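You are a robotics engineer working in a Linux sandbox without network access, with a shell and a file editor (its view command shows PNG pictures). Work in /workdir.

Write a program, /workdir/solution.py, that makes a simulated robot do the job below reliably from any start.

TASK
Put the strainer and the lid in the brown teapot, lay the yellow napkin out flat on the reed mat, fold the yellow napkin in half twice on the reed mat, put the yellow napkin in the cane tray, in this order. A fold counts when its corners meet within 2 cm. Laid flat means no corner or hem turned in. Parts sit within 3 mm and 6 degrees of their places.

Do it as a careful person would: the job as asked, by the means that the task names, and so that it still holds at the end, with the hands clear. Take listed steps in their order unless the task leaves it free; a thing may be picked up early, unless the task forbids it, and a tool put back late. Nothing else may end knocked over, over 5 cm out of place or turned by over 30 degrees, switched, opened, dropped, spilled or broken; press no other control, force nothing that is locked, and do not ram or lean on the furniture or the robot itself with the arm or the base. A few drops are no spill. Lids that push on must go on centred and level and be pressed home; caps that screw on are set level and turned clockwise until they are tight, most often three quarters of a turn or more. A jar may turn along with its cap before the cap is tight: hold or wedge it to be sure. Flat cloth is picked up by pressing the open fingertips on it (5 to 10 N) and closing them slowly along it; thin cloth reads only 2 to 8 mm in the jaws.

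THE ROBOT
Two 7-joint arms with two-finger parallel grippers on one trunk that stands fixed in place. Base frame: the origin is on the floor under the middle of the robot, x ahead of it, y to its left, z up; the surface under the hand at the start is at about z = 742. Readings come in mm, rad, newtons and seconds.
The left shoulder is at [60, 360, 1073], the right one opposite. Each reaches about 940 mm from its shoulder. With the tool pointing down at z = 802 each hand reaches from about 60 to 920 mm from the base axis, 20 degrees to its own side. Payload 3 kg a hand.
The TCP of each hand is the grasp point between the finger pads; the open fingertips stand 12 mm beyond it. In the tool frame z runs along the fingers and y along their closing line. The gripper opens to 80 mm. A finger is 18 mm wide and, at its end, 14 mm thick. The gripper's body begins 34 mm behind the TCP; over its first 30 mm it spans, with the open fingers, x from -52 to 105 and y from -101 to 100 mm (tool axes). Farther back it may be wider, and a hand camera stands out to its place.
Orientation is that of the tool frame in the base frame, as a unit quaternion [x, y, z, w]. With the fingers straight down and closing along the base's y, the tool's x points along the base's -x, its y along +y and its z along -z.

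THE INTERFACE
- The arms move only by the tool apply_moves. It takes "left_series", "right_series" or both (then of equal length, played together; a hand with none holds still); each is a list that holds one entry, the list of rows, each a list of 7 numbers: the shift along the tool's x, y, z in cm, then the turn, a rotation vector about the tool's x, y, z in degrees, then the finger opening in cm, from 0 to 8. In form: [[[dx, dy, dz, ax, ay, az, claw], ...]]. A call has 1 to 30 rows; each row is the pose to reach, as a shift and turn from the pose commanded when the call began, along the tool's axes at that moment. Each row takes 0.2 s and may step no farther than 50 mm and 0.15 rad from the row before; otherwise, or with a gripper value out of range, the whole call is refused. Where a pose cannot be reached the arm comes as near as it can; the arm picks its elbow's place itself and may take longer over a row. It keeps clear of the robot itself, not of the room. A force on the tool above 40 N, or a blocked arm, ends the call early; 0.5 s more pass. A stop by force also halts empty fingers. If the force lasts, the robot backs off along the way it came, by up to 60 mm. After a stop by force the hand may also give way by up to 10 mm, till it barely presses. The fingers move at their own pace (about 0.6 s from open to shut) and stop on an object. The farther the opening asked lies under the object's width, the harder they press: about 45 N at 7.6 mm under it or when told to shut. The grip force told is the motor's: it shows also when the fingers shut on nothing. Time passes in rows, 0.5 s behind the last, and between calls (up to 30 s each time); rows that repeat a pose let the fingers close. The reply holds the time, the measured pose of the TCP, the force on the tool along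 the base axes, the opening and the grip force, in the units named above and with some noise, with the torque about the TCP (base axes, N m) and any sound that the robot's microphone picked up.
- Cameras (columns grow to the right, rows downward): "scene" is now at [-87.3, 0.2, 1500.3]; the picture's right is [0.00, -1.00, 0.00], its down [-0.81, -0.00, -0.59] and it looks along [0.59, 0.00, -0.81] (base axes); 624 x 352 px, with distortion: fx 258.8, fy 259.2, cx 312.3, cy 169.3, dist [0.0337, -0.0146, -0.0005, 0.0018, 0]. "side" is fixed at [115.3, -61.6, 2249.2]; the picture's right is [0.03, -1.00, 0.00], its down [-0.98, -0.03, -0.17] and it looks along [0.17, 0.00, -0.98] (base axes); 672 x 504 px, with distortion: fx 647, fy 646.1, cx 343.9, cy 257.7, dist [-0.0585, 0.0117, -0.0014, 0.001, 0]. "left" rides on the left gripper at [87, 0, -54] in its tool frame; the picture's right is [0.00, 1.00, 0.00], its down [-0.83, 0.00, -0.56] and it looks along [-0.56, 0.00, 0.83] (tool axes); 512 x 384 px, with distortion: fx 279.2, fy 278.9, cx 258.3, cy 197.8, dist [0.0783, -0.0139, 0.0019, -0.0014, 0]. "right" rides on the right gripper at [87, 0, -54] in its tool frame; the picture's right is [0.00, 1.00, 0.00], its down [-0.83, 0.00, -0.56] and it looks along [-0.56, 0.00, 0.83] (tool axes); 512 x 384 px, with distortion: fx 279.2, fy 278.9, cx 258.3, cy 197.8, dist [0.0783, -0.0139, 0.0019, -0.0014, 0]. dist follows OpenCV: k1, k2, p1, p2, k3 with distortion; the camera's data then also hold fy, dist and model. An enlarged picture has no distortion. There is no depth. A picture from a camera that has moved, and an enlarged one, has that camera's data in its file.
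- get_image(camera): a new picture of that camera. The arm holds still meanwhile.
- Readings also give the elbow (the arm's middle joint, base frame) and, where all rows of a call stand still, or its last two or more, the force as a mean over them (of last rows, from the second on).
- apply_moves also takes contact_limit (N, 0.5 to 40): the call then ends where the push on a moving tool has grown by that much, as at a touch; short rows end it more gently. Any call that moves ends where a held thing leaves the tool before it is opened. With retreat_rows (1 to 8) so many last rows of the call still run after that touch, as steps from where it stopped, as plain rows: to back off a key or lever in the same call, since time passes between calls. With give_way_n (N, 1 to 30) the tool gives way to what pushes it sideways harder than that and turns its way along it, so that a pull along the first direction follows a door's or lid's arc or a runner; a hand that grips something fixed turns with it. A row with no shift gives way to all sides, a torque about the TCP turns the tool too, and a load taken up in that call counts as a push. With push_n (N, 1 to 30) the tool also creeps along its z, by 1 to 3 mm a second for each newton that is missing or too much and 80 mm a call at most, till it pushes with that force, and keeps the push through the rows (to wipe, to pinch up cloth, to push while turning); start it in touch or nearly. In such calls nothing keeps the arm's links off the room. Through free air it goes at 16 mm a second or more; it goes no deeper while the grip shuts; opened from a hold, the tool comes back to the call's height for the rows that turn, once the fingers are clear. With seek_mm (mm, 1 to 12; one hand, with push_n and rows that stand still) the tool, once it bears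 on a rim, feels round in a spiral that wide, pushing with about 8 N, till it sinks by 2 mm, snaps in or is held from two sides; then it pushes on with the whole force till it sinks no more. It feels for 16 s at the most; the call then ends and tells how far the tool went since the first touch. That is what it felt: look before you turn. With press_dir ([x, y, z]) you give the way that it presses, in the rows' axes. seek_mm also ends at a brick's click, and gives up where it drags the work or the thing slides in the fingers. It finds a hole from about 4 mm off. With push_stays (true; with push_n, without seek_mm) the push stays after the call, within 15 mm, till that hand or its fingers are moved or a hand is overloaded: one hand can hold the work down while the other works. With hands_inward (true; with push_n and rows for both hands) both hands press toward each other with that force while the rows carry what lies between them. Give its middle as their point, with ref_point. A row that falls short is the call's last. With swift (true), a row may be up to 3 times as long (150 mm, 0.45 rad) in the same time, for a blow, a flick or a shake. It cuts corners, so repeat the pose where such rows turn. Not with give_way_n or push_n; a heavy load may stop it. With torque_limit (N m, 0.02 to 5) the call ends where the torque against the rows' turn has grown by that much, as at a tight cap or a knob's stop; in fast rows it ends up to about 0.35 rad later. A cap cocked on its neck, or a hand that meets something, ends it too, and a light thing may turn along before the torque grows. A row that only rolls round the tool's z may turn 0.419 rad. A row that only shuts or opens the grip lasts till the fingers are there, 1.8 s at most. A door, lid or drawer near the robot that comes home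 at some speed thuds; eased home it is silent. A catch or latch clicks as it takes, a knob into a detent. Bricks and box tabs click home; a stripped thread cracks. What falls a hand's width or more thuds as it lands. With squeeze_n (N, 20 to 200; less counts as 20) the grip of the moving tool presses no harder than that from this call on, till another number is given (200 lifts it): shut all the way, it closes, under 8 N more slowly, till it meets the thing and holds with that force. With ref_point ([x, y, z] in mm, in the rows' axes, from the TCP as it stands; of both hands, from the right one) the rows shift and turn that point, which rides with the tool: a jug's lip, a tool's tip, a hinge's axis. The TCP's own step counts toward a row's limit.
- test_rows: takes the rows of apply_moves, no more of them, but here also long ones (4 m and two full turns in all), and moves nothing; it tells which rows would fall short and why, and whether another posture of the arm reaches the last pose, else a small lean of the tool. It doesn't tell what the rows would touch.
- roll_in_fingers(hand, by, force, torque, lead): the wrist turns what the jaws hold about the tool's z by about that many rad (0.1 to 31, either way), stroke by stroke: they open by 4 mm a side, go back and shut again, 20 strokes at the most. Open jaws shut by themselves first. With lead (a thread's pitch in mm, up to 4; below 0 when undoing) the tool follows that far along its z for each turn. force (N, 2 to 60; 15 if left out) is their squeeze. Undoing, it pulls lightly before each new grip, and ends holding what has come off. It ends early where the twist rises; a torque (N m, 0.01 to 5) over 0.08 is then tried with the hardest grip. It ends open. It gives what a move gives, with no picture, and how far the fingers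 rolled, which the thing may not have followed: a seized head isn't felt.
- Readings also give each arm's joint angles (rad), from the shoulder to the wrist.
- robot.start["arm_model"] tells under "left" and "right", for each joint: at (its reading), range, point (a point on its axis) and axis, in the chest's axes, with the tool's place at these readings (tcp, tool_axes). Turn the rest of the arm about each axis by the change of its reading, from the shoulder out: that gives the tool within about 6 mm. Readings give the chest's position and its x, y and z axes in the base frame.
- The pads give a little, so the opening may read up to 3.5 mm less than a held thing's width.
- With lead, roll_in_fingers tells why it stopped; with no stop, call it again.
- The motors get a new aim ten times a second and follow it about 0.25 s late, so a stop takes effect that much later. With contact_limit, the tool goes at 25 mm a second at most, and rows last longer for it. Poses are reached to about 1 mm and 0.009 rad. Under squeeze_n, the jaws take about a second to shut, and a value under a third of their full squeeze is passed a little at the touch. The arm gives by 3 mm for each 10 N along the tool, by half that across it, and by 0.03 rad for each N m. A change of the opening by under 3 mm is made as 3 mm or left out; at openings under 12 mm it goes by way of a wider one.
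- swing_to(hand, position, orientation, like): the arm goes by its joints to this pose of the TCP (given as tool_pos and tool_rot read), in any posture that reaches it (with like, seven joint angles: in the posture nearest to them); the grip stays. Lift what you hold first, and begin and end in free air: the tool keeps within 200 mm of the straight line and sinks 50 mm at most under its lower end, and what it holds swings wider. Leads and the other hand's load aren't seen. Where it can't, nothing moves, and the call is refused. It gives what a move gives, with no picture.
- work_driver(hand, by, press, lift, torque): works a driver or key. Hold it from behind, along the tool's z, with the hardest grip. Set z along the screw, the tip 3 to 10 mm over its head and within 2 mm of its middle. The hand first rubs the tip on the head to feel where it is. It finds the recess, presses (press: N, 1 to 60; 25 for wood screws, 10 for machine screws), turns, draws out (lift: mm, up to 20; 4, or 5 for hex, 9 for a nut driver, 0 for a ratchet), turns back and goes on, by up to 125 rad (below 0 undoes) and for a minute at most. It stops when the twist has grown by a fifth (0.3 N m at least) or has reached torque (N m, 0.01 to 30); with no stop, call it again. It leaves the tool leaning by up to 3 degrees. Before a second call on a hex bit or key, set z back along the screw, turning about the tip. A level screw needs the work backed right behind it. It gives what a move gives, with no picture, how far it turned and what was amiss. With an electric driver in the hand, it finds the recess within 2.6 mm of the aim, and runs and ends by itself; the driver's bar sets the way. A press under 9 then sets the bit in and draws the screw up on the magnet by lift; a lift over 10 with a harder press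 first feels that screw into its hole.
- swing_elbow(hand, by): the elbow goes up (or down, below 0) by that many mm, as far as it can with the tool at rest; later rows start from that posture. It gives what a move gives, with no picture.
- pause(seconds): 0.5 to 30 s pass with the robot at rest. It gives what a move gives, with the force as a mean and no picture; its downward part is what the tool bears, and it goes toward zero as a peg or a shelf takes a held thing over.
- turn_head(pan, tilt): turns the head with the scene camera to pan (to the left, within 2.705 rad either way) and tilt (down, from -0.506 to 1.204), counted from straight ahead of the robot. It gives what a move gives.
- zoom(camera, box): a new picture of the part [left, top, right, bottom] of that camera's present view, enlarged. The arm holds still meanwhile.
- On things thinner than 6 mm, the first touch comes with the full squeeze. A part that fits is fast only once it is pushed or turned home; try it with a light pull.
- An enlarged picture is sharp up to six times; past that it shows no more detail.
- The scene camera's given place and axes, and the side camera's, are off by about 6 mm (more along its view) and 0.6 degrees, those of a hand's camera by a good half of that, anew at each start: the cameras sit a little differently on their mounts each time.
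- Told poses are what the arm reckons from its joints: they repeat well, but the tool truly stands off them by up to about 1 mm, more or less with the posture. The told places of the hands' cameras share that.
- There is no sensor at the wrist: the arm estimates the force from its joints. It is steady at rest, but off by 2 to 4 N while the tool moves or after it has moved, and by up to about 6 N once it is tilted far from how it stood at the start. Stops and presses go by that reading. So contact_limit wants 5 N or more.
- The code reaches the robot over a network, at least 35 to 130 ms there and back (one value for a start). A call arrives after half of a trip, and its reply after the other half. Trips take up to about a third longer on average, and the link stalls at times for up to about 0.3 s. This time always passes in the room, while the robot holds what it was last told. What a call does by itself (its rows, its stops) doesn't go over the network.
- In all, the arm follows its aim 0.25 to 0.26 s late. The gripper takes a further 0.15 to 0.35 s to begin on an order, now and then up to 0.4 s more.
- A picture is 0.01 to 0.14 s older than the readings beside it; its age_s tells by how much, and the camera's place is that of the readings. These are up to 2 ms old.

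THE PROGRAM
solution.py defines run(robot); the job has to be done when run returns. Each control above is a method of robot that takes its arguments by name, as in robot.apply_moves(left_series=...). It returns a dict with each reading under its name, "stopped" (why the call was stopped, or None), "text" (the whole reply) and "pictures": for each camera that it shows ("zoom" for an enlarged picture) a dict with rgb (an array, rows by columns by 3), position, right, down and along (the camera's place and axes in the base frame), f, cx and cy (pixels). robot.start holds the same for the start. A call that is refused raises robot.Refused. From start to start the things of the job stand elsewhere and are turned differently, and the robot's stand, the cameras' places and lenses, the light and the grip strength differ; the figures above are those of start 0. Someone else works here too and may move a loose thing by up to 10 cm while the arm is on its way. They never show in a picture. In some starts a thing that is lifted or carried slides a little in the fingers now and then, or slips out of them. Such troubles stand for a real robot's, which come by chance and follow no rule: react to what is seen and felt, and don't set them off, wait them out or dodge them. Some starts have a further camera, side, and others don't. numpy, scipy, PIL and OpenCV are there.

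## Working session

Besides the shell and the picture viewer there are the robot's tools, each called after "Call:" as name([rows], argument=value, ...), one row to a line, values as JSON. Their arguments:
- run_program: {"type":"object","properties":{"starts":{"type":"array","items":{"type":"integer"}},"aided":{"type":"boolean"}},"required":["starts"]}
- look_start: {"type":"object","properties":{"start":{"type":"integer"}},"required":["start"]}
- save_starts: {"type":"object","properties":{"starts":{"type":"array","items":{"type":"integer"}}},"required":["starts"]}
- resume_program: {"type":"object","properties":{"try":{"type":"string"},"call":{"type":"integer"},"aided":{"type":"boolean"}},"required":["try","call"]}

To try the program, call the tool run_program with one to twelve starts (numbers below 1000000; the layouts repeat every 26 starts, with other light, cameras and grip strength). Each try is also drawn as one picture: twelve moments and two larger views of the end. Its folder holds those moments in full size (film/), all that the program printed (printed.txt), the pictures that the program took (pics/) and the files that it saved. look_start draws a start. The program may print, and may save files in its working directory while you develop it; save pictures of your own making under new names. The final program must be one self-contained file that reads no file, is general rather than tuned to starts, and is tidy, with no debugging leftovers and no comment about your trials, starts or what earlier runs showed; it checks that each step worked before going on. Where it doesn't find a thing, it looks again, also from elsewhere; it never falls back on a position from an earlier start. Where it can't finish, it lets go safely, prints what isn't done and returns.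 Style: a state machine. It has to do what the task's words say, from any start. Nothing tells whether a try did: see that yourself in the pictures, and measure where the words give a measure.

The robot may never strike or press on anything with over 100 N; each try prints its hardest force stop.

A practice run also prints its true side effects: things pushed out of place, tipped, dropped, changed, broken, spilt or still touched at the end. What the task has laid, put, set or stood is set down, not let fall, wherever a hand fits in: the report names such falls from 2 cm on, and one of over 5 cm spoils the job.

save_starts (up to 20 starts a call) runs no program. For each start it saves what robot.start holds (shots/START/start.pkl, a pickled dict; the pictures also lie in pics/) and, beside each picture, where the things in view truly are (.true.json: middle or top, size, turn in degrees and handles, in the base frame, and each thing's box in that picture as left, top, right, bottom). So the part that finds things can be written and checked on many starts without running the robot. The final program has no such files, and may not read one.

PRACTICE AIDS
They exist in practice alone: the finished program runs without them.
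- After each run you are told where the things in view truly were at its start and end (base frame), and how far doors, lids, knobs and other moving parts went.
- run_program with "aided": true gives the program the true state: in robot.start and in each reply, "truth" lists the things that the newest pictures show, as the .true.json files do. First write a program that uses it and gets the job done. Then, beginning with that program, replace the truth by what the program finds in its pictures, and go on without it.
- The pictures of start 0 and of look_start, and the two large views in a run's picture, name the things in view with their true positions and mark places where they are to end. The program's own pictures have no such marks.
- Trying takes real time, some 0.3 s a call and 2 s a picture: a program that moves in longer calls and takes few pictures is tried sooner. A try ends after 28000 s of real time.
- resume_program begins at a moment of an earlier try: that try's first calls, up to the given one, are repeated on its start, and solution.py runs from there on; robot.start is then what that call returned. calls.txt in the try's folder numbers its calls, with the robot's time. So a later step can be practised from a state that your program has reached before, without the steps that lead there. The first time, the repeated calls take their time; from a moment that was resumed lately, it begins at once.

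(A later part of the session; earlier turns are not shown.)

```bash
cd /workdir; cat dev/p_fold.py dev/p_job.py
```

```text
# ---------------------------------------------------------------- folding and stowing the napkin

PIN = 28.0                # mm of an edge that are scooped up between the fingers
FIRM = 3.0                # mm that the fingertips are aimed under the mat's top, so that both bear
# The way of the held edge over the crease: how far along and how high, in lengths of the flap.
ARC = ((0.3, 0.45), (0.65, 0.75), (1.0, 0.9), (1.35, 0.8), (1.65, 0.55), (1.9, 0.22))
SCOOP = 22.0              # mm of the packet's edge that are taken between the fingers
# The stops of a fold: down to the edge, closing on it, over to the far end, and away.
Fold = namedtuple("Fold", "down closing over away")


class FoldStates(ClothWork):
    """Each fold takes the near end by its two corners and lays it on the far end."""

    def plan_fold(self, quad, inset, tilt):
        """The fold of this quad, whose corners are near right, far right, far left and near left."""
        near, far = (Pair((left + right) / 2, heading(left - right), dist(left, right) - 2 * inset, tilt)
                     for left, right in (quad[[3, 0]], quad[[2, 1]]))
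        forward, height = unit(far.middle - near.middle), 4 + 2 * self.folds
        near, far = moved(near, PIN * forward), moved(far, -PIN * forward)._replace(span=near.span)
        wide, flap = PIN + 8, dist(near.middle, far.middle) / 2
        closing = [self.pair_stop(moved(near, -claw / 2 * forward), -FIRM, claw, 3) for claw in (wide, *np.linspace(wide, 0, 10), 0, 0)]
        over = [self.pair_stop(near, 5, step=3), self.pair_stop(moved(near, 8 * forward), 22, step=8)]
        over += [self.pair_stop(blend(near, far, way / 2), rise * flap, step=22) for way, rise in ARC]
        over += [self.pair_stop(far, height + 6, step=10), self.pair_stop(far, height, step=4)]
        past = moved(far, (PIN + 14) * forward)
        away = 3 * [self.pair_stop(far, height, 22.0)] + [self.pair_stop(past, height, 22.0, 9), self.pair_stop(past, 45, 22.0, 12)]
        return Fold(self.pair_approach(moved(near, -wide / 2 * forward), wide), closing, over, away)

    def awkwardness(self, stops):
        """How near the stops come to the limits of the arms or to the teapot."""
        cost = 0.0
        for stop in stops:
            for hand, (position, rotation, *_) in stop.items():
                spare = self.arms.spare(hand, position, rotation)
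                cost += max(40 - spare, 0) + 0.4 * max(spare - 290, 0) + 500 * abs(rotation[2, 1])
                cost += 5 * max(165 - dist(position[:2], self.table.pot), 0)
        return cost / len(stops)

    def places_on_mat(self, half):
        """Middles at which a thing that reaches this far along x and y lies well within the mat."""
        room = np.minimum(MAT_HALF - 10 - np.asarray(half), 70)
        return [self.table.mat + room * (x, y) for x in (-1, 0, 1) for y in (-0.3, 0.4, 1)]

    def fold(self, inset, tilts):
        """One finger of each hand pins the edge while the other scoops it up; at the far end that one strokes it flat."""
        self.count("folding the napkin", 12)
        arms, quad = self.arms, self.napkin.lengthwise()
        plans = (self.plan_fold(quad, inset, tilt) for tilt in tilts)
        plan = next((p for p in plans if self.possible(self.joined(p.down + p.over + p.away))), None)
        if plan is None:
            return self.turn_strip if self.folds else self.draw_near
        if arms.move(self.joined(plan.down)) and arms.move(self.joined(plan.closing)):
            self.lift(self.joined(plan.over[:2]), rest=1)
            if all(arms.opening(hand) > 0.8 for hand in HANDS) and self.carry_over(plan.over[2:]):
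                arms.move(self.joined(plan.away))
                self.napkin_at = (quad.sum(0) + 2 * quad[1:3].sum(0)) / 8
                self.crease_side = unit(quad[[0, 3]].sum(0) - quad[1:3].sum(0))
                self.folds += 1
                return self.check_fold
        self.put_down(HANDS)
        return self.check_fold if self.folds else self.spread

    def carry_over(self, stops):
        return self.arms.move(self.joined(stops), rest=1)

    def fold_once(self):
        self.folds = 0
        return self.fold(14, (0, 10))

    def draw_near(self):
        middle, angle = self.quad.mean(0), self.crosswise()
        if not self.slide(middle - 60 * along(angle - 90), angle, self.work_place(58) - middle, 90 - angle):
            return self.lay_again
        return self.spread

    def turn_strip(self):
        """Slides the strip round until it points away, as far as the arms need to work side by side at its ends."""
        self.count("turning the napkin", 10)
        middle, _, long = self.napkin.box()
        angle = heading(long) % 180
        options = []
        for goal in (33, 147):
            corners = np.array([[-2, -1], [2, -1], [2, 1], [-2, 1]]) * NAPKIN / 4 @ turn(UP, (goal + 90) % 180 - 90)[:2, :2].T
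            for place in self.places_on_mat(corners.max(0)):
                plan = self.plan_fold(place + corners, 21, 18)
                options.append((self.awkwardness(plan.down[-1:] + plan.away[-2:]) + 0.05 * dist(place, middle), goal, place, plan))
        for _, goal, place, plan in sorted(options, key=lambda option: option[0]):
            if self.possible(self.joined(plan.down + plan.over + plan.away)) and self.slide(middle, angle, place - middle, goal - angle):
                self.crease_side = turn(UP, goal - angle)[:2, :2] @ self.crease_side
                return self.check_fold
        raise Stuck("the arms cannot reach to turn the napkin")

    def fold_again(self):
        return self.fold(21, (18, 24))

    def lies_folded(self, napkin):
        """True if the outline is the rectangle that the folds so far should leave."""
        _, short, long = napkin.box()
        size = np.linalg.norm([short, long], axis=1)
        return bool((np.abs(size - (NAPKIN / 2, NAPKIN / self.folds)) < 19).all()) and napkin.area > 0.85 * size.prod()

    def check_fold(self):
        self.napkin = self.see_napkin()
        if not self.lies_folded(self.napkin):
            return self.start_over
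        if self.folds == 1:
            return self.fold_again if abs(self.crease_side[1]) > 0.7 else self.turn_strip
        self.done("fold the napkin in half twice")
        self.table.find_tray()
        return self.stow

    def start_over(self):
        self.count("folding the napkin afresh", 3)
        self.held, self.stalls, self.widest = [], 0, 0.0
        for what in ("spreading the napkin", "smoothing the napkin", "drawing the napkin taut"):
            del self.tries[what]
        return self.spread

    def stow(self):
        """Takes the packet by its last crease and tows it, its open end trailing, over the rim into the tray."""
        self.count("stowing the napkin", 6)
        arms, table, hand = self.arms, self.table, "right"
        middle, *sides = self.napkin.box()
        side = max(sides, key=lambda s: abs(unit(s) @ self.crease_side))
        outward, direction = unit(side) * np.sign(side @ self.crease_side), along(table.tray_yaw - 90)
        edge = self.napkin.nearest(middle + outward * np.linalg.norm(side) / 2)
        end = table.tray - 50 * along(table.tray_yaw) + (NAPKIN / 4 - SCOOP + 8) * direction
        swing = wrap(heading(direction) - heading(outward))
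        yaw = min((heading(outward) + 90, heading(outward) - 90),
                  key=lambda y: max(abs(arms.roll(hand, edge, y)), abs(arms.roll(hand, end, y + swing))))
        if not self.scoop(hand, edge, outward, yaw):
            return self.check_fold
        knots = np.array([edge - SCOOP * outward, edge + 10 * outward + 30 * direction, end - 290 * direction, end - 230 * direction])
        way = []
        for share in np.linspace(0, 1, 9)[1:]:
            point = at(np.array([1, 3, 3, 1]) * share ** np.arange(4) * (1 - share) ** np.arange(3, -1, -1) @ knots, MAT_Z + FINGERTIP + 40)
            way.append(To(point, arms.leaned(hand, point, tool(yaw + swing * min(1.4 * share, 1))), step=20))
        way += [To(at(end - s * direction, z + FINGERTIP), step=step) for s, z, step in (
            (170, MAT_Z + 62, 20), (90, MAT_Z + 62, 20), (15, TRAY_Z + 28, 18), (0, TRAY_Z + 9, 8))]
        if not arms.move({hand: way}):
            self.put_down([hand])
            return self.check_fold
        arms.move({hand: [To(claw=24.0), To(), To(at(end, TRAY_Z + 50), step=10), To(at(end, SAFE_HEIGHT), step=25)]})
        self.napkin_at = end - 48 * direction
        return self.check_stowed

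    def scoop(self, hand, edge, outward, yaw):
        """One finger pins the packet down while the other sweeps its folded edge up against it."""
        arms, claw = self.arms, 2 * SCOOP
        rotation = turn(at(across(outward), 0), 4) @ arms.leaned(hand, at(edge, 760), tool(yaw))
        z = MAT_Z + fingertip_drop(rotation, claw) - 2
        arms.travel({hand: To(at(edge, SAFE_HEIGHT), rotation, claw), other(hand): self.eyes.parked(other(hand), edge)})
        arms.move({hand: [To(at(edge, z + 30)), To(at(edge, z + 10), step=12), To(at(edge, z), step=3)]
                   + [To(at(edge - (SCOOP - c / 2) * outward, z), claw=c) for c in np.linspace(claw, 0, 8)[1:]] + 2 * [To()]})
        self.lift({hand: [To(at(edge - SCOOP * outward, z + 30), step=10)]}, rest=1)
        if arms.opening(hand) > 1:
            return True
        self.put_down([hand])
        return False

    def check_stowed(self):
        napkin = self.see_napkin()
        if not (self.lies_folded(napkin) and self.table.in_tray(napkin.edge, 3).all()):
            return self.start_over
        self.done("put the napkin in the tray")
        return None


# ---------------------------------------------------------------- the job

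class Job(TeapotStates, SpreadStates, FoldStates):
    """Each state is a method that does one step and returns the next state, or None at the end."""

    STEPS = ("put the strainer in the teapot", "put the lid on the teapot", "lay the napkin out flat",
             "fold the napkin in half twice", "put the napkin in the tray")

    def __init__(self, robot):
        self.arms = Arms(robot)
        self.eyes = Eyes(self.arms)
        self.table = Table(self.arms, self.eyes)
        self.chance = np.random.default_rng(0)
        self.tries, self.steps_done = Counter(), 0
        self.part, self.spot, self.foot, self.hand, self.clutter = STRAINER, None, None, None, {}
        self.napkin, self.napkin_at, self.plan = None, None, None
        self.held, self.stalls, self.widest, self.misses = [], 0, 0.0, 0
        self.quad, self.flaw, self.worst, self.cures = None, None, 0, np.zeros(8, int)
        self.folds, self.crease_side = 0, None

    def count(self, what, limit):
        self.tries[what] += 1
        if self.tries[what] > limit:
            raise Stuck(f"{what} did not work")

    def done(self, step):
        self.steps_done = self.STEPS.index(step) + 1

    def undo(self, step):
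        self.steps_done = self.STEPS.index(step)

    def survey(self):
        self.table.find_mat()
        self.table.find_tray()
        return self.find_part

    def withdraw(self):
        """Sets down what a hand may still have and takes both hands away."""
        for hand in HANDS:
            if self.arms.claw[hand] == 0:
                if self.arms.opening(hand) > 0.8:
                    self.arms.move({hand: [To(at(self.arms.aim[hand][0], MAT_Z + 20), step=5)]}, contact_limit=5)
                self.arms.move({hand: [To(claw=80.0), To()]})
        self.arms.travel({hand: self.eyes.parked(hand, (0, 0)) for hand in HANDS})

    def work(self):
        state = self.survey
        try:
            while state:
                state = state()
        except (Stuck, self.arms.robot.Refused) as trouble:
            print(f"Stopped: {trouble}.")
        self.withdraw()
        left = self.STEPS[self.steps_done:]
        print("Not done: " + "; ".join(left) + "." if left else "All steps are done.")


def run(robot):
    Job(robot).work()
```

```bash
cd /workdir; cat dev/p_cloth.py
```

```text
# ---------------------------------------------------------------- laying the napkin out

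CLOTH = 1.5               # mm that one layer stands over the surface
PINCH = 44.0              # opening from which the fingers gather one layer
# Where and how a hand stands on the cloth; out points to the corner that it gathers, if any.
Grip = namedtuple("Grip", "spot yaw tilt claw out", defaults=(PINCH, np.zeros(2)))
# An end of a stretch of edge to hang the napkin by: a "corner", a "tip" or a point of a "hem".
End = namedtuple("End", "point kind")
# The two hands in a line through the middle, this far apart, with the fingers tilted toward each other.
Pair = namedtuple("Pair", "middle angle span tilt")


def moved(pair, by):
    return pair._replace(middle=pair.middle + by)


def blend(first, second, share):
    return Pair(*(a + share * (b - a) for a, b in zip(first, second)))


class ClothWork:
    """What the hands do with cloth."""

    def see_napkin(self):
        for place in self.table.places(self.napkin_at):
            for _ in range(3):
                hand = self.eyes.go_over(at(place, MAT_Z))
                napkin = self.table.napkin_in(self.eyes.close_up(hand, at(place, MAT_Z), 250), place, 280)
                if not napkin.found:
                    break
                place = self.napkin_at = napkin.middle
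                if napkin.whole:
                    return napkin
        raise Stuck("the napkin was not found")

    def work_place(self, room=42):
        """The part of the mat that both hands reach best, no farther than room from its middle."""
        return np.clip([560.0, 0.0], self.table.mat - (room, 0), self.table.mat + room)

    def tilt_to_reach(self, hand, spot, yaw, wanted=0):
        tilts = sorted(range(-40, 21, 2), key=lambda tilt: abs(tilt - wanted))
        return max(tilts, key=lambda tilt: min(self.arms.spare(hand, at(spot, 755), tool(yaw, tilt)), 0))

    def touch(self, grip, above=0.0):
        """The TCP with the fingertips that far above one layer of cloth."""
        return at(grip.spot, self.table.floor(grip.spot) + CLOTH + fingertip_drop(tool(grip.yaw, grip.tilt), 0) + above)

    def approach(self, grips):
        """The ways from free air down to just above the cloth."""
        gap = grips["left"].spot - grips["right"].spot if len(grips) == 2 else np.zeros(2)
        apart = at(unit(gap), 0) * np.clip(340 - np.linalg.norm(gap), 0, 200) / 2
        ways = {}
        for hand, grip in grips.items():
            rotation, high = tool(grip.yaw, grip.tilt), self.touch(grip, 135) + SIDE[hand] * apart
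            ways[hand] = [To(high, self.arms.leaned(hand, high, rotation), grip.claw),
                          To(self.touch(grip, 28), rotation), To(self.touch(grip, 4), step=12)]
        return ways

    def possible(self, ways):
        """True if the ways have room and the arms can go them."""
        return all(self.table.has_room(p, r) for poses in self.arms.trace(ways).values() for p, r, _ in poses) \
            and self.arms.clear(ways)

    def press(self, grips):
        """Presses the fingertips lightly on the cloth and tells at what heights they bear."""
        self.arms.move({h: [To(self.touch(grip, -2), step=3)] for h, grip in grips.items()})
        return {h: self.arms.pose(h)[0][2] for h in grips}

    def lift(self, ways, **options):
        """Slack cloth can feel as if it had left the fingers, so a stopped first lift is taken up again."""
        return self.arms.move(ways, **options) or self.arms.move(ways, **options)

    def pinch(self, grips):
        """Gathers the top layer at the grips and lifts it a little. True if every hand has cloth."""
        arms = self.arms
        if not arms.move(self.approach(grips)):
            return False
        z = {h: bearing - 1.1 - 1.5 * min(self.misses, 2) for h, bearing in self.press(grips).items()}
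        arms.move({h: [To(at(g.spot, z[h]), claw=0.0), To(at(g.spot - g.out * g.claw / 2, z[h]), step=12)] for h, g in grips.items()})
        arms.move({h: [To()] for h in grips})
        self.lift({h: [To(at(arms.aim[h][0], z[h] + 40), step=14)] for h in grips})
        self.misses = 0 if all(arms.opening(h) > 0.8 for h in grips) else self.misses + 1
        return not self.misses

    def put_down(self, hands):
        """Lowers whatever cloth the hands have and lets it go."""
        arms = self.arms
        hands = [h for h in hands if arms.claw[h] == 0]
        if hands:
            spots = {h: arms.aim[h][0][:2] for h in hands}
            arms.move({h: [To(at(p, self.table.floor(p) + 26 + 14 * self.table.in_tray(p, 30)), step=35)] for h, p in spots.items()})
            arms.move({h: [To(claw=PINCH), To()] for h in hands})
            self.napkin_at = np.mean(list(spots.values()), 0)

    def pair_stop(self, pair, above, claw=0.0, step=35.0):
        """A stop for both hands with the fingertips that far above what the cloth lies on."""
        stops = {}
        for hand in HANDS:
            spot = pair.middle + SIDE[hand] * along(pair.angle) * pair.span / 2
            z = self.table.floor(spot) + above
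            rotation = self.arms.leaned(hand, at(spot, z + FINGERTIP), tool(pair.angle + 90 + 90 * SIDE[hand], pair.tilt), 8)
            stops[hand] = To(at(spot - FINGERTIP * rotation[:2, 2], z + fingertip_drop(rotation, claw)), rotation, claw, step)
        return stops

    def pair_approach(self, pair, claw):
        """The stops from free air down to just above the cloth."""
        return [self.pair_stop(pair._replace(span=340), 125, claw, 45), self.pair_stop(pair, 80, claw, 45),
                self.pair_stop(pair, 32, claw), self.pair_stop(pair, 6, claw, 14)]

    @staticmethod
    def joined(stops):
        return {hand: [stop[hand] for stop in stops] for hand in HANDS}

    def slide_ways(self, middle, angle, by, turn_by, step):
        """The ways to slide the napkin under both hands, pressed on it about that middle; None if there are none."""
        for span, tilt in ((215, 0), (175, 8), (135, 14)):
            pair = Pair(middle + along(angle) * (215 - span) / 2 * (turn_by == 0), angle, span, tilt)
            end = pair._replace(middle=pair.middle + by, angle=angle + turn_by)
            pairs = [blend(pair, end, share) for share in np.linspace(0, 1, 3 + int(abs(turn_by) / 15))]
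            stops = self.pair_approach(pair, 14.0) + [self.pair_stop(pair, CLOTH - 1.3, 14.0, 3)]
            stops += [self.pair_stop(p, CLOTH - 1.3, 14.0, step) for p in pairs[1:]] + [self.pair_stop(pairs[-1], 30, 14.0, 15)]
            if self.possible(self.joined(stops)):
                return self.joined(stops)
        return None

    def slide(self, middle, angle, by, turn_by=0.0, step=14.0):
        ways = self.slide_ways(middle, angle, by, turn_by, step)
        if ways is None or not self.arms.move(ways):
            return False
        self.napkin_at = self.napkin_at + by
        return True


class SpreadStates(ClothWork):
    """The napkin is hung by one point or by a stretch of its edge and drawn out onto the mat."""

    def spread(self):
        self.undo("lay the napkin out flat")
        self.napkin = self.see_napkin()
        return self.smooth if self.napkin.area > 0.84 * NAPKIN ** 2 else self.choose_hanging

    def choose_hanging(self):
        self.count("spreading the napkin", 30)
        napkin = self.napkin
        self.cures[:] = 0
        self.stalls = 0 if napkin.area > self.widest + 2500 else self.stalls + 1
        self.widest = max(self.widest, napkin.area)
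        if self.held and self.stalls < 4 or napkin.area > 0.45 * NAPKIN ** 2 and self.stalls == 0:
            for _, first, second in sorted(self.stretches(napkin), key=lambda found: -found[0])[:7]:
                for grips, ways, ends in self.lay_plans(napkin, first, second):
                    if self.possible({h: way + ways[h] for h, way in self.approach(grips).items()}):
                        self.plan = grips, ways, ends
                        return self.lay
        self.stalls, self.widest = 0, 0.0
        return self.drag

    def drag(self):
        """Hangs the napkin by one corner and draws it out lengthwise, so that further corners show."""
        arms, napkin, table = self.arms, self.napkin, self.table
        corners = [c for c in napkin.corners if c.checked > 0.04 and not self.was_held(c.tip)]
        tips = sorted(napkin.edge[napkin.tips()], key=lambda p: -dist(p, napkin.middle) + self.chance.normal(0, 12))
        spots = [(c.tip, c.inward) for c in sorted(corners, key=lambda c: -c.checked)] + [(p, napkin.inward(p)) for p in tips]
        for tip, inward in spots:
            spot = tip + (28 + 12 * min(self.misses, 3)) * inward
            hand = HANDS[int(arms.spare("left", at(spot, 755), tool(0)) < -30)]
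            start = np.array([min(self.work_place()[0], 600), max(table.mat[1] - 150, -230 if hand == "left" else -500)])
            path = [at(start + (0, y), z) for y, z in ((0, 1140), (110, 1070), (260, 900), (370, 790), (430, 761))]
            yaw, last = min(((heading(inward) + 90 + k, k) for k in (0, 180)), key=lambda y: max(
                abs(arms.roll(hand, spot, y[0])), abs(arms.roll(hand, path[0], y[1])), abs(arms.roll(hand, path[-1], y[1]))))
            grip = Grip(spot, yaw, self.tilt_to_reach(hand, spot, yaw))
            if not table.has_room(self.touch(grip), tool(yaw, grip.tilt)):
                continue
            aside = self.eyes.parked(other(hand), max((spot, path[0], path[-1]), key=lambda p: -SIDE[hand] * p[1]))
            arms.travel({hand: self.approach({hand: grip})[hand][0], other(hand): aside})
            way = [To(p, arms.leaned(hand, p, tool(y))) for p, y in zip([at(spot, 980)] + path, [yaw] + 5 * [last])]
            laid = self.pinch({hand: grip}) and arms.move({hand: way[:2]}, rest=2) and arms.move({hand: way[2:]})
            self.put_down([hand])
            if laid:
                self.napkin_at, self.held = start + (0, 240), [start + (0, 440)]
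            return self.spread
        raise Stuck("the napkin lies where no hand can take it")

    def was_held(self, point):
        return any(dist(point, held) < 60 for held in self.held)

    def stretches(self, napkin):
        """Stretches of edge to hang the napkin by, with the cloth to their left, as (merit, end, end)."""
        edge, count, hems = napkin.edge, len(napkin.edge), napkin.hems()
        corners = [c for c in napkin.corners if c.checked > 0.045]
        ends = [End(c.tip, "corner") for c in corners]
        ends += [End(p, "tip") for p in edge[napkin.tips()] if all(dist(p, c.tip) > 30 for c in corners)]
        pairs = [(a, b) for a in ends for b in ends if 185 < dist(a.point, b.point) < 335]
        for corner in corners:
            for leg, order in zip(corner.legs, (1, -1)):
                if len(leg) > 140:
                    pairs.append((End(corner.tip, "corner"), End(leg[np.clip(len(leg) - 30, 130, 235)], "hem"))[::order])
        for a, b in pairs:
            length, off = dist(a.point, b.point), (edge - a.point) @ across(unit(b.point - a.point))
            i, j = (np.linalg.norm(edge - end.point, axis=1).argmin() for end in (a, b))
            between = (i + np.arange((j - i) % count)) % count
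            if off[between].min() < -28 or off.max() < 70 or len(between) > 1.5 * length:
                continue
            held = sum(self.was_held(end.point) for end in (a, b))
            merit = 170 * hems[between].mean() + sum({"corner": 55, "hem": 35, "tip": 0}[end.kind] for end in (a, b))
            merit += -0.45 * abs(length - 285) + off.min().clip(-60) + 0.1 * off.max() + (0, 10, -200)[held]
            yield merit + self.chance.normal(0, 1 + 18 * self.stalls), a, b

    def lay_plans(self, napkin, first, second):
        """The ways to take this stretch with both hands and lay it, the handiest first."""
        direction = unit(second.point - first.point)
        inward, spots = across(direction), []
        for end, toward in ((first, direction), (second, -direction)):
            spots.append((end.point + {"corner": 21 * (toward + inward), "hem": 16 * inward,
                                       "tip": 24 * napkin.inward(end.point)}[end.kind], end.kind, -unit(toward + inward)))
        options = []
        for left, right in (spots, spots[::-1]):
            angle = 90 + wrap(heading(left[0] - right[0]) - 90)
            far = np.sign(inward @ along(angle - 90))
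            for wanted in (0, 14) if dist(left[0], right[0]) > 200 else (14, 20):
                grips = {}
                for hand, (spot, kind, out) in zip(HANDS, (left, right)):
                    yaw = angle - 90 - SIDE[hand] * (90 + 45 * far * (kind != "hem"))
                    grips[hand] = Grip(spot, yaw, self.tilt_to_reach(hand, spot, yaw, wanted), PINCH, out * (kind == "corner"))
                if abs(angle - 90) < 112:
                    options.append((abs(angle - 90) + wanted, grips, far, wanted))
        for _, grips, far, wanted in sorted(options, key=lambda option: option[0]):
            yield (grips, *self.lay_ways(grips, far, wanted))

    def lay_ways(self, grips, far, tilt):
        """From the grips up to the hang and down onto the mat; far tells on which side the cloth trails."""
        left, right = (grips[h].spot - grips[h].out * PINCH / 2 for h in HANDS)
        angle, span, place = 90 + wrap(heading(left - right) - 90), dist(left, right), self.work_place()
        depth = 35.0 if any(g.out.any() for g in grips.values()) else 18.0
        hang, x_end = MAT_Z + NAPKIN - depth, place[0] - far * (NAPKIN / 2 - depth)
        x_start = np.clip(place[0] + 220 * far, 310, 810)
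        turns = np.linspace([*(left + right) / 2, MAT_Z + 160, angle], [x_start, place[1], MAT_Z + 345, 90], 5)
        stops = [(v[:3], v[3], 49.0) for v in turns] + [(np.array([x, place[1], z]), 90, step) for x, z, step in (
            (x_start, hang + 22, 20), (x_start - 90 * far, hang - 40, 38), (x_end + 110 * far, MAT_Z + 90, 38),
            (x_end + 40 * far, MAT_Z + 30, 38))]
        ways, ends = {}, {}
        for hand, grip in grips.items():
            yaw, spot = grip.yaw - angle + 90, np.array([x_end, place[1] + SIDE[hand] * span / 2])
            ends[hand] = end = Grip(spot, yaw, self.tilt_to_reach(hand, spot, yaw, tilt), PINCH, turn(UP, 90 - angle)[:2, :2] @ grip.out)
            points = [(middle + SIDE[hand] * at(along(a), 0) * span / 2, a, step) for middle, a, step in stops]
            ways[hand] = [To(p, self.arms.leaned(hand, p, tool(a - 90 + yaw, tilt)), step=step) for p, a, step in points]
            ways[hand].append(To(self.touch(end, 3), tool(yaw, end.tilt), step=15))
        return ways, ends

    def lay(self):
        arms, (grips, ways, ends) = self.arms, self.plan
        self.held = [grip.spot for grip in grips.values()]
        if not (self.pinch(grips) and arms.move(ways)):
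            self.put_down(HANDS)
            return self.spread
        z = self.press(ends)
        arms.move({h: [To(at(g.spot, z[h] - (0.8 if g.out.any() else -3)), claw=PINCH + 8),
                       To(at(g.spot + g.out * (PINCH / 2 + 4), z[h] - (0.8 if g.out.any() else -3)), step=9)] for h, g in ends.items()})
        self.napkin_at, self.held = self.work_place(), [g.spot + 30 * g.out for g in ends.values()]
        return self.spread

    def smooth(self):
        """Works on the worst corner or hem until the napkin lies flat, square and well within the mat."""
        self.count("smoothing the napkin", 50)
        flaws, leeway = self.napkin.flaws(), self.tries["smoothing the napkin"] / 6
        excess = np.array([flaw.size for flaw in flaws]) - 1.5 * self.cures - leeway
        self.quad, self.worst = np.array([flaw.point for flaw in flaws[::2]]), int(excess.argmax())
        self.flaw = flaws[self.worst]
        astray = not self.table.on_mat(self.quad, 2 * leeway - 2).all() or dist(self.quad.mean(0), self.work_place()) > 70
        if excess.max() > 0:
            cures = (self.iron, self.comb) if self.flaw.size < 5 + 4 * (self.worst % 2) else (self.comb, self.iron)
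            cure = (*cures, *cures, self.lay_again)[self.cures[self.worst]]
            return self.centre if astray and cure == self.iron else cure
        if astray:
            return self.centre
        if self.slackest()[0] > 1.5 * self.tries["drawing the napkin taut"]:
            return self.tauten
        self.done("lay the napkin out flat")
        return self.fold_once

    def slackest(self):
        """By how many mm the side or diagonal that is most amiss is too short, and the corners at its ends."""
        quad = self.quad
        sides = [(NAPKIN - 6 - dist(quad[k], quad[k - 1]), [k, k - 1]) for k in range(4)]
        diagonals = [((dist(*quad[1 - k::2]) - dist(*quad[k::2])) / 2 - 3, [k + 2, k]) for k in range(2)]
        return max(sides + diagonals)

    def tauten(self):
        """Draws those two corners apart, a little too far, since the cloth springs back."""
        self.count("drawing the napkin taut", 20)
        slack, ends = self.slackest()
        spots = [corner + 40 * unit(self.quad.mean(0) - corner) for corner in self.quad[ends]]
        for left, right in sorted((spots, spots[::-1]), key=lambda hands: hands[1][1] - hands[0][1]):
            pair = Pair((left + right) / 2, 90 + wrap(heading(left - right) - 90), dist(left, right), 0)
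            wide = pair._replace(span=pair.span + slack + 13)
            ways = self.joined(self.pair_approach(pair, 14.0) + [self.pair_stop(p, -1, 14.0, 3) for p in (pair, wide)]
                               + [self.pair_stop(wide, 30, 14.0, 10)])
            if self.possible(ways):
                self.arms.move(ways)
                break
        return self.spread

    def lay_again(self):
        """Has the napkin hung by the corners that lie well."""
        self.held, self.stalls, self.widest = [self.flaw.point] * 2, 0, 0.0
        return self.choose_hanging

    def crosswise(self):
        """The heading of the line from the napkin's right side to its left."""
        return heading(self.quad[2:].sum(0) - self.quad[:2].sum(0))

    def centre(self):
        """Draws the napkin by its leading end to where it is worked on."""
        middle, angle = self.quad.mean(0), self.crosswise()
        by, forward = self.work_place() - middle, along(angle - 90)
        lead = 85 * forward * (unit(by) @ forward)
        drawn = abs(90 - angle) > 10 and self.slide(middle + lead, angle, by + turn(UP, 90 - angle)[:2, :2] @ lead - lead, 90 - angle) \
            or self.slide(middle + lead, angle, by) or self.slide(middle, 90.0, by)
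        return self.spread if drawn else self.lay_again

    def comb(self):
        """Slides the flawed end past the mat's edge, to be drawn back over it, which opens what is tucked under."""
        flaw, middle, angle = self.flaw, self.quad.mean(0), self.crosswise()
        sign = np.sign(flaw.outward[0])
        edge = self.table.mat[0] + sign * (MAT_HALF + 32 + min(flaw.size, 45))
        by = np.array([edge - flaw.point[0], self.work_place()[1] - middle[1]])
        if abs(flaw.outward[0]) < 0.4 or not self.slide(middle + 25 * sign * along(angle - 90), angle, by, step=25):
            return self.turn_round
        self.quad = self.quad + by
        self.cures[self.worst] += 1
        self.arms.travel({h: To(self.arms.raised(h, SAFE_HEIGHT)) for h in HANDS})
        return self.centre

    def turn_round(self):
        """Turns the napkin a quarter, so that the flaw comes to the near end."""
        middle, quarter = self.quad.mean(0), int(np.sign(self.flaw.outward[1]))
        by = 90 * quarter + 90 - self.crosswise()
        if self.flaw.outward[0] > -0.4 and any(
                self.slide(middle, angle - by / 2, self.work_place() - middle, by) for angle in (90, 105, 75)):
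            self.cures = np.roll(self.cures, 2 * quarter)
        else:
            self.cures[self.worst] += 1
        return self.spread

    def iron(self):
        """One hand holds the napkin down while the other strokes the flaw outward."""
        arms, (point, direction, _) = self.arms, self.flaw
        start = point - direction * min(2 * dist(point, self.napkin.nearest(point)) + 55, 130)
        end, angle = point + 18 * direction, heading(direction)
        inward = unit(self.napkin.middle - start - 60 * direction)
        for hand, distance in product(HANDS[::1 if direction[1] > 0 else -1], (175, 200) if self.worst % 2 else (185, 230, 270)):
            anchor = start + distance * inward
            grips = {hand: Grip(start, angle + 180, min(self.tilt_to_reach(hand, p, angle + 180) for p in (start, end)), 0.0),
                     other(hand): Grip(anchor, angle, self.tilt_to_reach(other(hand), anchor, angle))}
            ways = self.approach(grips)
            finish = {hand: [To(self.touch(grips[hand]._replace(spot=end)))], other(hand): []}
            if self.possible({h: ways[h] + finish[h] for h in HANDS}):
                if arms.move(ways):
                    z = self.press(grips)[hand] + (1.1 if self.cures[self.worst] < 2 else 0.3)
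                    arms.move({other(hand): [To(self.touch(grips[other(hand)], -4.5))],
                               hand: [To(at(start, z + 1)), To(at(start, z)), To(at(end, z), step=14), To(at(end, z + 25), claw=14.0)]})
                break
        self.cures[self.worst] += 1
        return self.spread
```

```bash
cd /workdir; cat dev/p_outline.py dev/p_eyes.py
```

```text
# ---------------------------------------------------------------- seeing the napkin

NAPKIN = 290.0
HEM_INSET = 28.0          # mm between a hem and the check line beside it
# Where the edge should be, the way out from there, and by how many mm it falls shorter than a flat edge may.
Flaw = namedtuple("Flaw", "point outward size")


def tint(rgb):
    """Red over green and green over blue, as logarithms: shading drops out of both."""
    light = np.log(rgb + 4)
    return light[..., :2] - light[..., 1:]


def disc(radius):
    return cv2.getStructuringElement(cv2.MORPH_ELLIPSE, (2 * int(radius) + 1,) * 2)


def line_through(points):
    """A point of the line that fits best, and its direction from the first point to the last."""
    middle = points.mean(0)
    direction = np.linalg.svd(points - middle, full_matrices=False)[2][0]
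    return middle, direction * np.sign(direction @ (points[-1] - points[0]))


def crossing(one, other):
    (p, d), (q, e) = one, other
    return p + d * ((q - p) @ across(e)) / (d @ across(e))


class Corner:
    """A tip of the outline with the two stretches of edge that leave it, one point a millimetre."""

    def __init__(self, tip, legs, directions, checked):
        self.tip, self.legs, self.directions, self.checked = tip, legs, directions, checked
        self.inward = unit(directions[0] + directions[1])


class Outline:
    """The napkin in a plan: its edge (one point a millimetre, anticlockwise), check lines and corners."""

    def __init__(self, plan, on_cane):
        self.plan = plan
        red, yellow = np.moveaxis(cv2.GaussianBlur(tint(plan.rgb), (0, 0), 0.7), -1, 0)
        pure = ((yellow > np.where(on_cane, 0.66, 0.56)) & (red > 0.03) & (red < 0.25) & plan.seen).astype(np.uint8)
        pure = cv2.morphologyEx(pure, cv2.MORPH_OPEN, disc(2 / plan.scale))
        cloth = np.where(on_cane, yellow > 0.58, (yellow + 2 * red > 0.55) & (yellow > 0.22))
        cloth &= plan.seen & (cv2.dilate(pure, disc(9 / plan.scale)) > 0)
        cloth = cv2.morphologyEx(cloth.astype(np.uint8), cv2.MORPH_CLOSE, disc(2 / plan.scale))
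        rims = cv2.findContours(cloth, cv2.RETR_EXTERNAL, cv2.CHAIN_APPROX_NONE)[0]
        rim = max(rims, key=cv2.contourArea, default=None)
        self.area = 0.0 if rim is None else cv2.contourArea(rim) * plan.scale ** 2
        self.found = self.area > 3000
        if not self.found:
            return
        self.mask = cv2.drawContours(np.zeros_like(cloth), [rim], -1, 1, -1)
        self.whole = bool(cv2.erode(plan.seen.astype(np.uint8), disc(3), borderValue=0)[self.mask > 0].all())
        self.middle = plan.points(np.argwhere(self.mask)[:, ::-1]).mean(0)
        self.lines = ((red - np.median(red[self.mask > 0])) * cv2.erode(self.mask, disc(2))).astype(np.float32)
        edge = gaussian_filter1d(plan.points(rim[:, 0]), 1.5, axis=0, mode="wrap")
        if cv2.contourArea(edge.astype(np.float32), True) < 0:
            edge = edge[::-1]
        edge = np.r_[edge, edge[:1]]
        walked = np.r_[0, np.cumsum(np.linalg.norm(np.diff(edge, axis=0), axis=1))]
        self.edge = np.stack([np.interp(np.arange(int(walked[-1])), walked, c) for c in edge.T], -1)
        self.corners = self.find_corners()

    def sample(self, image, points):
        uv = self.plan.pixels(points).astype(np.float32).reshape(-1, np.shape(points)[-2], 2)
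        return cv2.remap(image, uv[..., 0], uv[..., 1], cv2.INTER_LINEAR).reshape(np.shape(points)[:-1])

    def bends(self, reach):
        """The turn of the edge at each point, in degrees; positive where it juts out."""
        ahead, behind = np.roll(self.edge, -reach, 0) - self.edge, self.edge - np.roll(self.edge, reach, 0)
        return wrap(np.degrees(np.arctan2(ahead[:, 1], ahead[:, 0]) - np.arctan2(behind[:, 1], behind[:, 0])))

    def line_beside(self, start, direction, inward, length):
        """How plainly a check line runs beside this stretch of edge, as it does beside a hem."""
        steps, depths = np.arange(5.0, length, 2), np.arange(10, 46)
        best, inset = 0.0, 0
        for slant in np.linspace(-0.12, 0.12, 5):
            deep = depths[:, None] + slant * (steps - steps.mean())
            strips = [self.sample(self.lines, start + steps[:, None] * direction + (deep + shift)[..., None] * inward)
                      for shift in (-7, 0, 7)]
            crest = np.percentile(strips[1], 25, axis=1) - np.maximum(*(np.median(s, axis=1) for s in strips[::2]))
            if crest.max() > best:
                best, inset = crest.max(), depths[crest.argmax()]
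        return best * np.interp(abs(inset - HEM_INSET), (5, 12), (1, 0))

    def find_corners(self):
        count, sharp, gentle = len(self.edge), self.bends(16), np.abs(self.bends(18))
        corners = []
        for i in np.flatnonzero((sharp > 45) & (sharp >= maximum_filter1d(sharp, 31, mode="wrap"))):
            legs, lines = [], []
            for sign in (1, -1):
                index = (i + sign * np.arange(min(300, count // 2))) % count
                kink = gentle[index] * (np.arange(len(index)) > 26)
                first = int(np.argmax(kink > 24)) if (kink > 24).any() else len(index) - 1
                legs.append(self.edge[index[:first + int(np.argmax(kink[first:first + 22])) + 1]])
                lines.append(line_through(legs[-1][5:45]))
            directions = [line[1] for line in lines]
            square = abs(directions[0] @ directions[1]) < 0.35
            tip = crossing(*lines) if square else self.edge[i]
            checked = min(self.line_beside(tip, directions[k], directions[1 - k], min(len(legs[k]), 55)) for k in (0, 1))
            corners.append(Corner(tip, legs, directions, checked if square and dist(tip, self.edge[i]) < 10 else 0.0))
        return corners

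    def tips(self):
        """The places on the edge where it juts out."""
        bends = self.bends(30)
        return np.flatnonzero((bends > 22) & (bends >= maximum_filter1d(bends, 41, mode="wrap")))

    def hems(self):
        """For each point of the edge, whether it runs straight with a check line beside it."""
        count, straight = len(self.edge), np.abs(self.bends(24)) < 28
        plain = np.zeros(count, bool)
        for i in np.flatnonzero(straight)[::8]:
            index = np.arange(i - 22, i + 23) % count
            middle, direction = line_through(self.edge[index])
            plain[index] |= self.line_beside(middle - 25 * direction, direction, across(direction), 46) > 0.045
        return plain

    def box(self):
        """The middle of the smallest rectangle round it, and its short and long side as vectors."""
        points = cv2.boxPoints(cv2.minAreaRect(self.edge.astype(np.float32))).astype(float)
        return (points.mean(0), *sorted([points[1] - points[0], points[2] - points[1]], key=np.linalg.norm))

    def quad(self):
        """The four corners that the sides point to, anticlockwise, whatever became of the tips."""
        box = cv2.boxPoints(cv2.minAreaRect(self.edge.astype(np.float32))).astype(float)
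        box = box[np.argsort([heading(p - self.middle) for p in box])]
        for _ in range(3):
            sides = []
            for a, b in zip(box, np.roll(box, -1, 0)):
                direction = unit(b - a)
                share, off = (self.edge - a) @ direction / dist(a, b), (self.edge - a) @ across(direction)
                near = (np.abs(share - 0.5) < 0.33) & (np.abs(off) < 45)
                sides.append(line_through(self.edge[near][np.argsort(share[near])]) if near.sum() > 20 else (a, direction))
            box = np.array([crossing(sides[k - 1], sides[k]) for k in range(4)])
        return box

    def lengthwise(self):
        """Its corners as near right, far right, far left and near left, with a long side leading from the first."""
        quads = [np.roll(self.quad(), k, 0) for k in range(4)]
        quad = max(quads, key=lambda q: (dist(q[0], q[1]) > 0.75 * NAPKIN, q[1, 0] - q[0, 0]))
        tips = [min((c.tip for c in self.corners), key=lambda tip: dist(tip, p), default=p) for p in quad]
        return np.array([tip if dist(tip, p) < 16 else p for tip, p in zip(tips, quad)])

    def hem_course(self, a, b):
        """Where the hem from a to b should run, going by the check line beside it, and by how much the edge falls short."""
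        direction, steps, depths = unit(b - a), np.arange(-9.0, dist(a, b) + 9, 3), np.arange(-25.0, 60)
        probes = a + steps[:, None, None] * direction + depths[:, None] * across(direction)
        lines = median_filter(self.sample(self.lines, probes), (9, 1)) * (np.abs(depths - HEM_INSET) < 19)
        powers, weights = np.vander(steps / NAPKIN - 0.5, 4), lines.max(1).clip(0, 0.08) * 12
        fit = least_squares(lambda c: np.r_[weights * (powers @ c - depths[lines.argmax(1)]), c[:3] / 40],
                            [0, 0, 0, HEM_INSET], loss="cauchy", f_scale=2.0)
        margins = powers @ fit.x - depths[(self.sample(self.mask, probes) | (depths > 58)).argmax(1)]
        inset = np.clip(np.percentile(margins, 75), HEM_INSET - 3, HEM_INSET + 3)
        course = a + steps[:, None] * direction + (powers @ fit.x - inset)[:, None] * across(direction)
        return course, inset - margins * (np.median(weights) > 0.3)

    def flaws(self):
        """What is amiss at each corner (near right, far right, far left, near left) and along the hem after it."""
        quad = self.quad()
        quad = np.roll(quad, -int(np.argmin(quad.sum(1))), 0)
        courses, shortfalls = zip(*(self.hem_course(a, b) for a, b in zip(quad, np.roll(quad, -1, 0))))
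        quad = np.array([crossing(line_through(courses[k - 1][-8:]), line_through(courses[k][:8])) for k in range(4)])
        missing = [max(-cv2.pointPolygonTest(self.edge.astype(np.float32), p.tolist(), True), 0) for p in quad]
        flaws = []
        for k, (corner, course) in enumerate(zip(quad, courses)):
            clear = np.all([np.linalg.norm(course - quad[i], axis=1) > 15 + 1.5 * missing[i] for i in range(4)], 0)
            shortfall = gaussian_filter1d(shortfalls[k], 1.0) * clear
            flaws.append(Flaw(corner, unit(corner - self.middle), missing[k] - 10))
            flaws.append(Flaw(course[shortfall.argmax()], -across(unit(course[-1] - course[0])), shortfall.max() - 10))
        return flaws

    def inward(self, tip):
        return unit(self.edge[np.linalg.norm(self.edge - tip, axis=1) < 40].mean(0) - tip)

    def nearest(self, point):
        return self.edge[np.argmin(np.linalg.norm(self.edge - point, axis=1))]


# ---------------------------------------------------------------- the table and what stands on it

TABLE_Z, MAT_Z, TRAY_Z, TRAY_RIM_Z = 740.0, 742.0, 745.0, 760.0
MAT_HALF = 220.0
TRAY_SIZE = np.array([360.0, 220.0])
MAT = rectangle(np.full(2, 2 * MAT_HALF), blueness)
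TRAY = rectangle(TRAY_SIZE, blueness)

# A round thing shows an edge this high over its foot, and is brown or not at the probe's radius.
Round = namedtuple("Round", "edge height probe brown")
MOUTH = Round(circle(26.2, brightness), 77.0, 30.0, True)
SEATED_LID = Round(circle(30.3, darkness), 9.0, 21.0, True)
KNOB = Round(circle(6.0, not_brown), 33.0, 14.0, True)
# A part is gripped this high over its foot, from this opening to this width; seated, its foot is at this z.
Part = namedtuple("Part", "name look height grip claw width seat")
STRAINER = Part("strainer", Round(circle(23.0, brightness), 55.0, 26.0, False), 57.0, 53.0, 80.0, 57.8, 780.0)
LID = Part("lid", Round(circle(30.3, not_brown), 9.0, 21.0, True), 33.0, 30.5, 50.0, 17.0, 830.0)


def find_round(view, thing, near, half, floor, apart_from=None, least=0.45):
    """The foot of the round thing within half of near, or None; floor gives the height under a place."""
    plan = Plan(view, near, half + 36, floor(near) + thing.height, max(half / 220, 0.7))
    score = match(plan, thing.edge)
    if apart_from is not None:
        score[np.linalg.norm(plan.grid - apart_from, axis=-1) < 70] = 0
    for _ in range(4):
        spot, matched = best_place(plan, score)
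        score[np.linalg.norm(plan.grid - spot, axis=-1) < 15] = 0
        middle, fitted = fit_circle(view, thing.edge, at(spot, floor(spot) + thing.height), 0.1)
        ring = np.c_[middle[:2] + thing.probe * thing.edge.normals, np.full(len(thing.edge.normals), middle[2])]
        uv = np.clip(view.pixels(ring), 0, view.size - 1).astype(int)
        brown = np.percentile(not_brown(view.rgb[uv[:, 1], uv[:, 0]]), 30) < -0.2
        if (matched + fitted) / 2 > least and brown == thing.brown:
            return middle - thing.height * UP
    return None


class Eyes:
    """Takes the hand cameras over the table and corrects their pictures."""

    SIGHT_LINE = unit([-0.46, 0.0, 0.89])  # in the tool frame, through a part of the picture clear of the fingers

    def __init__(self, arms):
        self.arms = arms
        self.errors = {camera: np.zeros(6) for camera in (*HANDS, "scene")}
        self.gains = {camera: np.ones(3) for camera in self.errors}  # they make the mat look grey
        self.lens, self.mount = {}, {}
        for hand in HANDS:
            position, rotation = arms.pose(hand)
            self.lens[hand] = lens = View(arms.robot.start["pictures"][hand])
            self.mount[hand] = (lens.position - position) @ rotation, lens.axes @ rotation

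    def view(self, camera):
        picture = self.arms.call("get_image", camera=camera)["pictures"][camera]
        return View(picture, self.gains[camera]).remounted(self.errors[camera])

    def close_up(self, hand, middle, half):
        """An enlarged view of the square about the middle."""
        position, rotation = self.arms.pose(hand)
        lens = copy.copy(self.lens[hand])
        lens.position, lens.axes = position + rotation @ self.mount[hand][0], self.mount[hand][1] @ rotation.T
        uv = np.clip(lens.pixels(middle + half * np.array([[1, 1, 0], [1, -1, 0], [-1, 1, 0], [-1, -1, 0]])), 0, lens.size)
        if np.ptp(uv, axis=0).min() < 40:
            return self.view(hand)
        reply = self.arms.call("zoom", camera=hand, box=[int(v) for v in (*uv.min(0), *uv.max(0))])
        return View(reply["pictures"]["zoom"], self.gains[hand]).remounted(self.errors[hand])

    def station(self, hand, target, yaw, distance):
        """The pose from which the camera looks at the target as steeply as the arm allows."""
        hinge = at(-across(along(self.arms.bearing(hand, target))), 0)
        stops = []
        for lean in sorted(range(-24, 49, 3), key=abs):
            rotation = turn(hinge, lean) @ tool(yaw, -27)
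            stops.append(To(target - rotation @ (self.mount[hand][0] + distance * self.SIGHT_LINE), rotation, 80.0))
        return min(stops, key=lambda stop: max(abs(self.arms.spare(hand, *stop[:2]) - 125), 110))

    def parked(self, hand, clear_of):
        """A pose on the hand's own side, well away from that place."""
        return To(np.array([600.0, SIDE[hand] * max(440, SIDE[hand] * clear_of[1] + 430), 960.0]), tool(-30 * SIDE[hand]), 80.0)

    def go_over(self, target, hand=None, yaw=0.0, distance=430.0):
        """Brings a camera over the target and tells whose it is."""
        hand = hand or HANDS[int(target[1] < -30)]
        stop = self.station(hand, target, yaw, distance)
        self.arms.travel({hand: stop, other(hand): self.parked(other(hand), stop.position)})
        return hand


class Stuck(Exception):
    """The job cannot go on."""


class Table:
    """Where the mat, the tray and the teapot are."""

    def __init__(self, arms, eyes):
        self.arms, self.eyes = arms, eyes
        self.mat = self.tray = self.pot = None
        self.tray_yaw = 0.0

    def find_mat(self):
        """Finds the mat, and by its edges and its colour sets the hand cameras right."""
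        yaws = range(-12, 13, 3)
        for pan, tilt in ((None, None), (0.0, 0.85), (-0.4, 0.75), (0.4, 0.75)):
            if pan is not None:
                self.arms.travel({h: self.eyes.parked(h, [0, 250 * SIDE[h]]) for h in HANDS})
                self.arms.call("turn_head", pan=pan, tilt=tilt)
            middle, _, share = find_rectangle(self.eyes.view("scene"), MAT, at([650, 0], MAT_Z), np.array([550, 750]), yaws)
            if share < 0.55:
                continue
            views = [(h, self.eyes.view(self.eyes.go_over(middle, h, yaw)))
                     for h, yaw in (("right", 0), ("right", 90), ("left", -90), ("left", 0))]
            middle, yaw, _ = find_rectangle(views[0][1], MAT, middle, 320, yaws)
            self.mat, errors, share = calibrate(views, MAT, middle, yaw)
            if share > 0.8:
                self.eyes.errors.update(errors)
                for hand, view in views:
                    plan = Plan(view, self.mat, 200, MAT_Z, 4.0)
                    red, yellow = np.median(tint(plan.rgb[plan.seen]), 0)
                    self.eyes.gains[hand] = np.exp([-red, 0.0, yellow])
                return
        raise Stuck("the reed mat was not found")

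    def find_tray(self):
        """Finds the cane tray beside the mat, and the teapot by its mouth or by what is in it."""
        for shift, yaw in (((0, -350), 90), ((-30, -350), 0), ((-70, -480), 0)):
            near = at(self.mat + shift, TRAY_RIM_Z)
            view = self.eyes.view(self.eyes.go_over(near, "right", yaw))
            middle, self.tray_yaw, share = find_rectangle(view, TRAY, near, 330, range(-30, 31, 3))
            self.tray = middle[:2]
            pot = self.pot_in(view, self.tray, 300)
            self.pot = self.pot if pot is None else pot
            if share > 0.4 and self.pot is not None:
                return
        raise Stuck("the cane tray with the teapot was not found")

    def pot_in(self, view, near, half):
        for thing, z in ((STRAINER.look, STRAINER.seat), (MOUTH, TRAY_Z)):
            foot = find_round(view, thing, near, half, lambda _: z)
            if foot is not None:
                return foot[:2]
        return None

    def in_tray(self, points, margin=0.0):
        local = (np.asarray(points)[..., :2] - self.tray) @ turn(UP, self.tray_yaw)[:2, :2]
        return (np.abs(local) < TRAY_SIZE / 2 + margin).all(-1)

    def on_mat(self, points, margin=0.0):
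        return (np.abs(np.asarray(points)[..., :2] - self.mat) < MAT_HALF + margin).all(-1)

    def floor(self, spot):
        return MAT_Z if self.on_mat(spot, 8) else TRAY_Z if self.in_tray(spot) else TABLE_Z

    def has_room(self, position, rotation):
        """True if the gripper's body keeps clear of the table and the teapot."""
        lowest = position[2] + min(rotation[2] @ (x, y, -34) for x in (-52, 105) for y in (-101, 101))
        x, y, _ = (at(self.pot, position[2] + 34) - position) @ rotation
        return lowest > MAT_Z and np.hypot(max(-52 - x, x - 105, 0), max(abs(y) - 101, 0)) >= np.interp(lowest, (830, 850, 875), (98, 45, 0))

    def places(self, first):
        """Where to look for a thing: where it was last, then all over the table."""
        shifts = ((70, 340), (0, 0), (0, -350), (250, 300), (-100, 430), (250, -100))
        return ([] if first is None else [first[:2]]) + [self.mat + shift for shift in shifts]

    def napkin_in(self, view, near, half, scale=1.0):
        plan = Plan(view, near, half, self.floor(near) + 1, scale)
        return Outline(plan, self.in_tray(plan.grid, 12))
```

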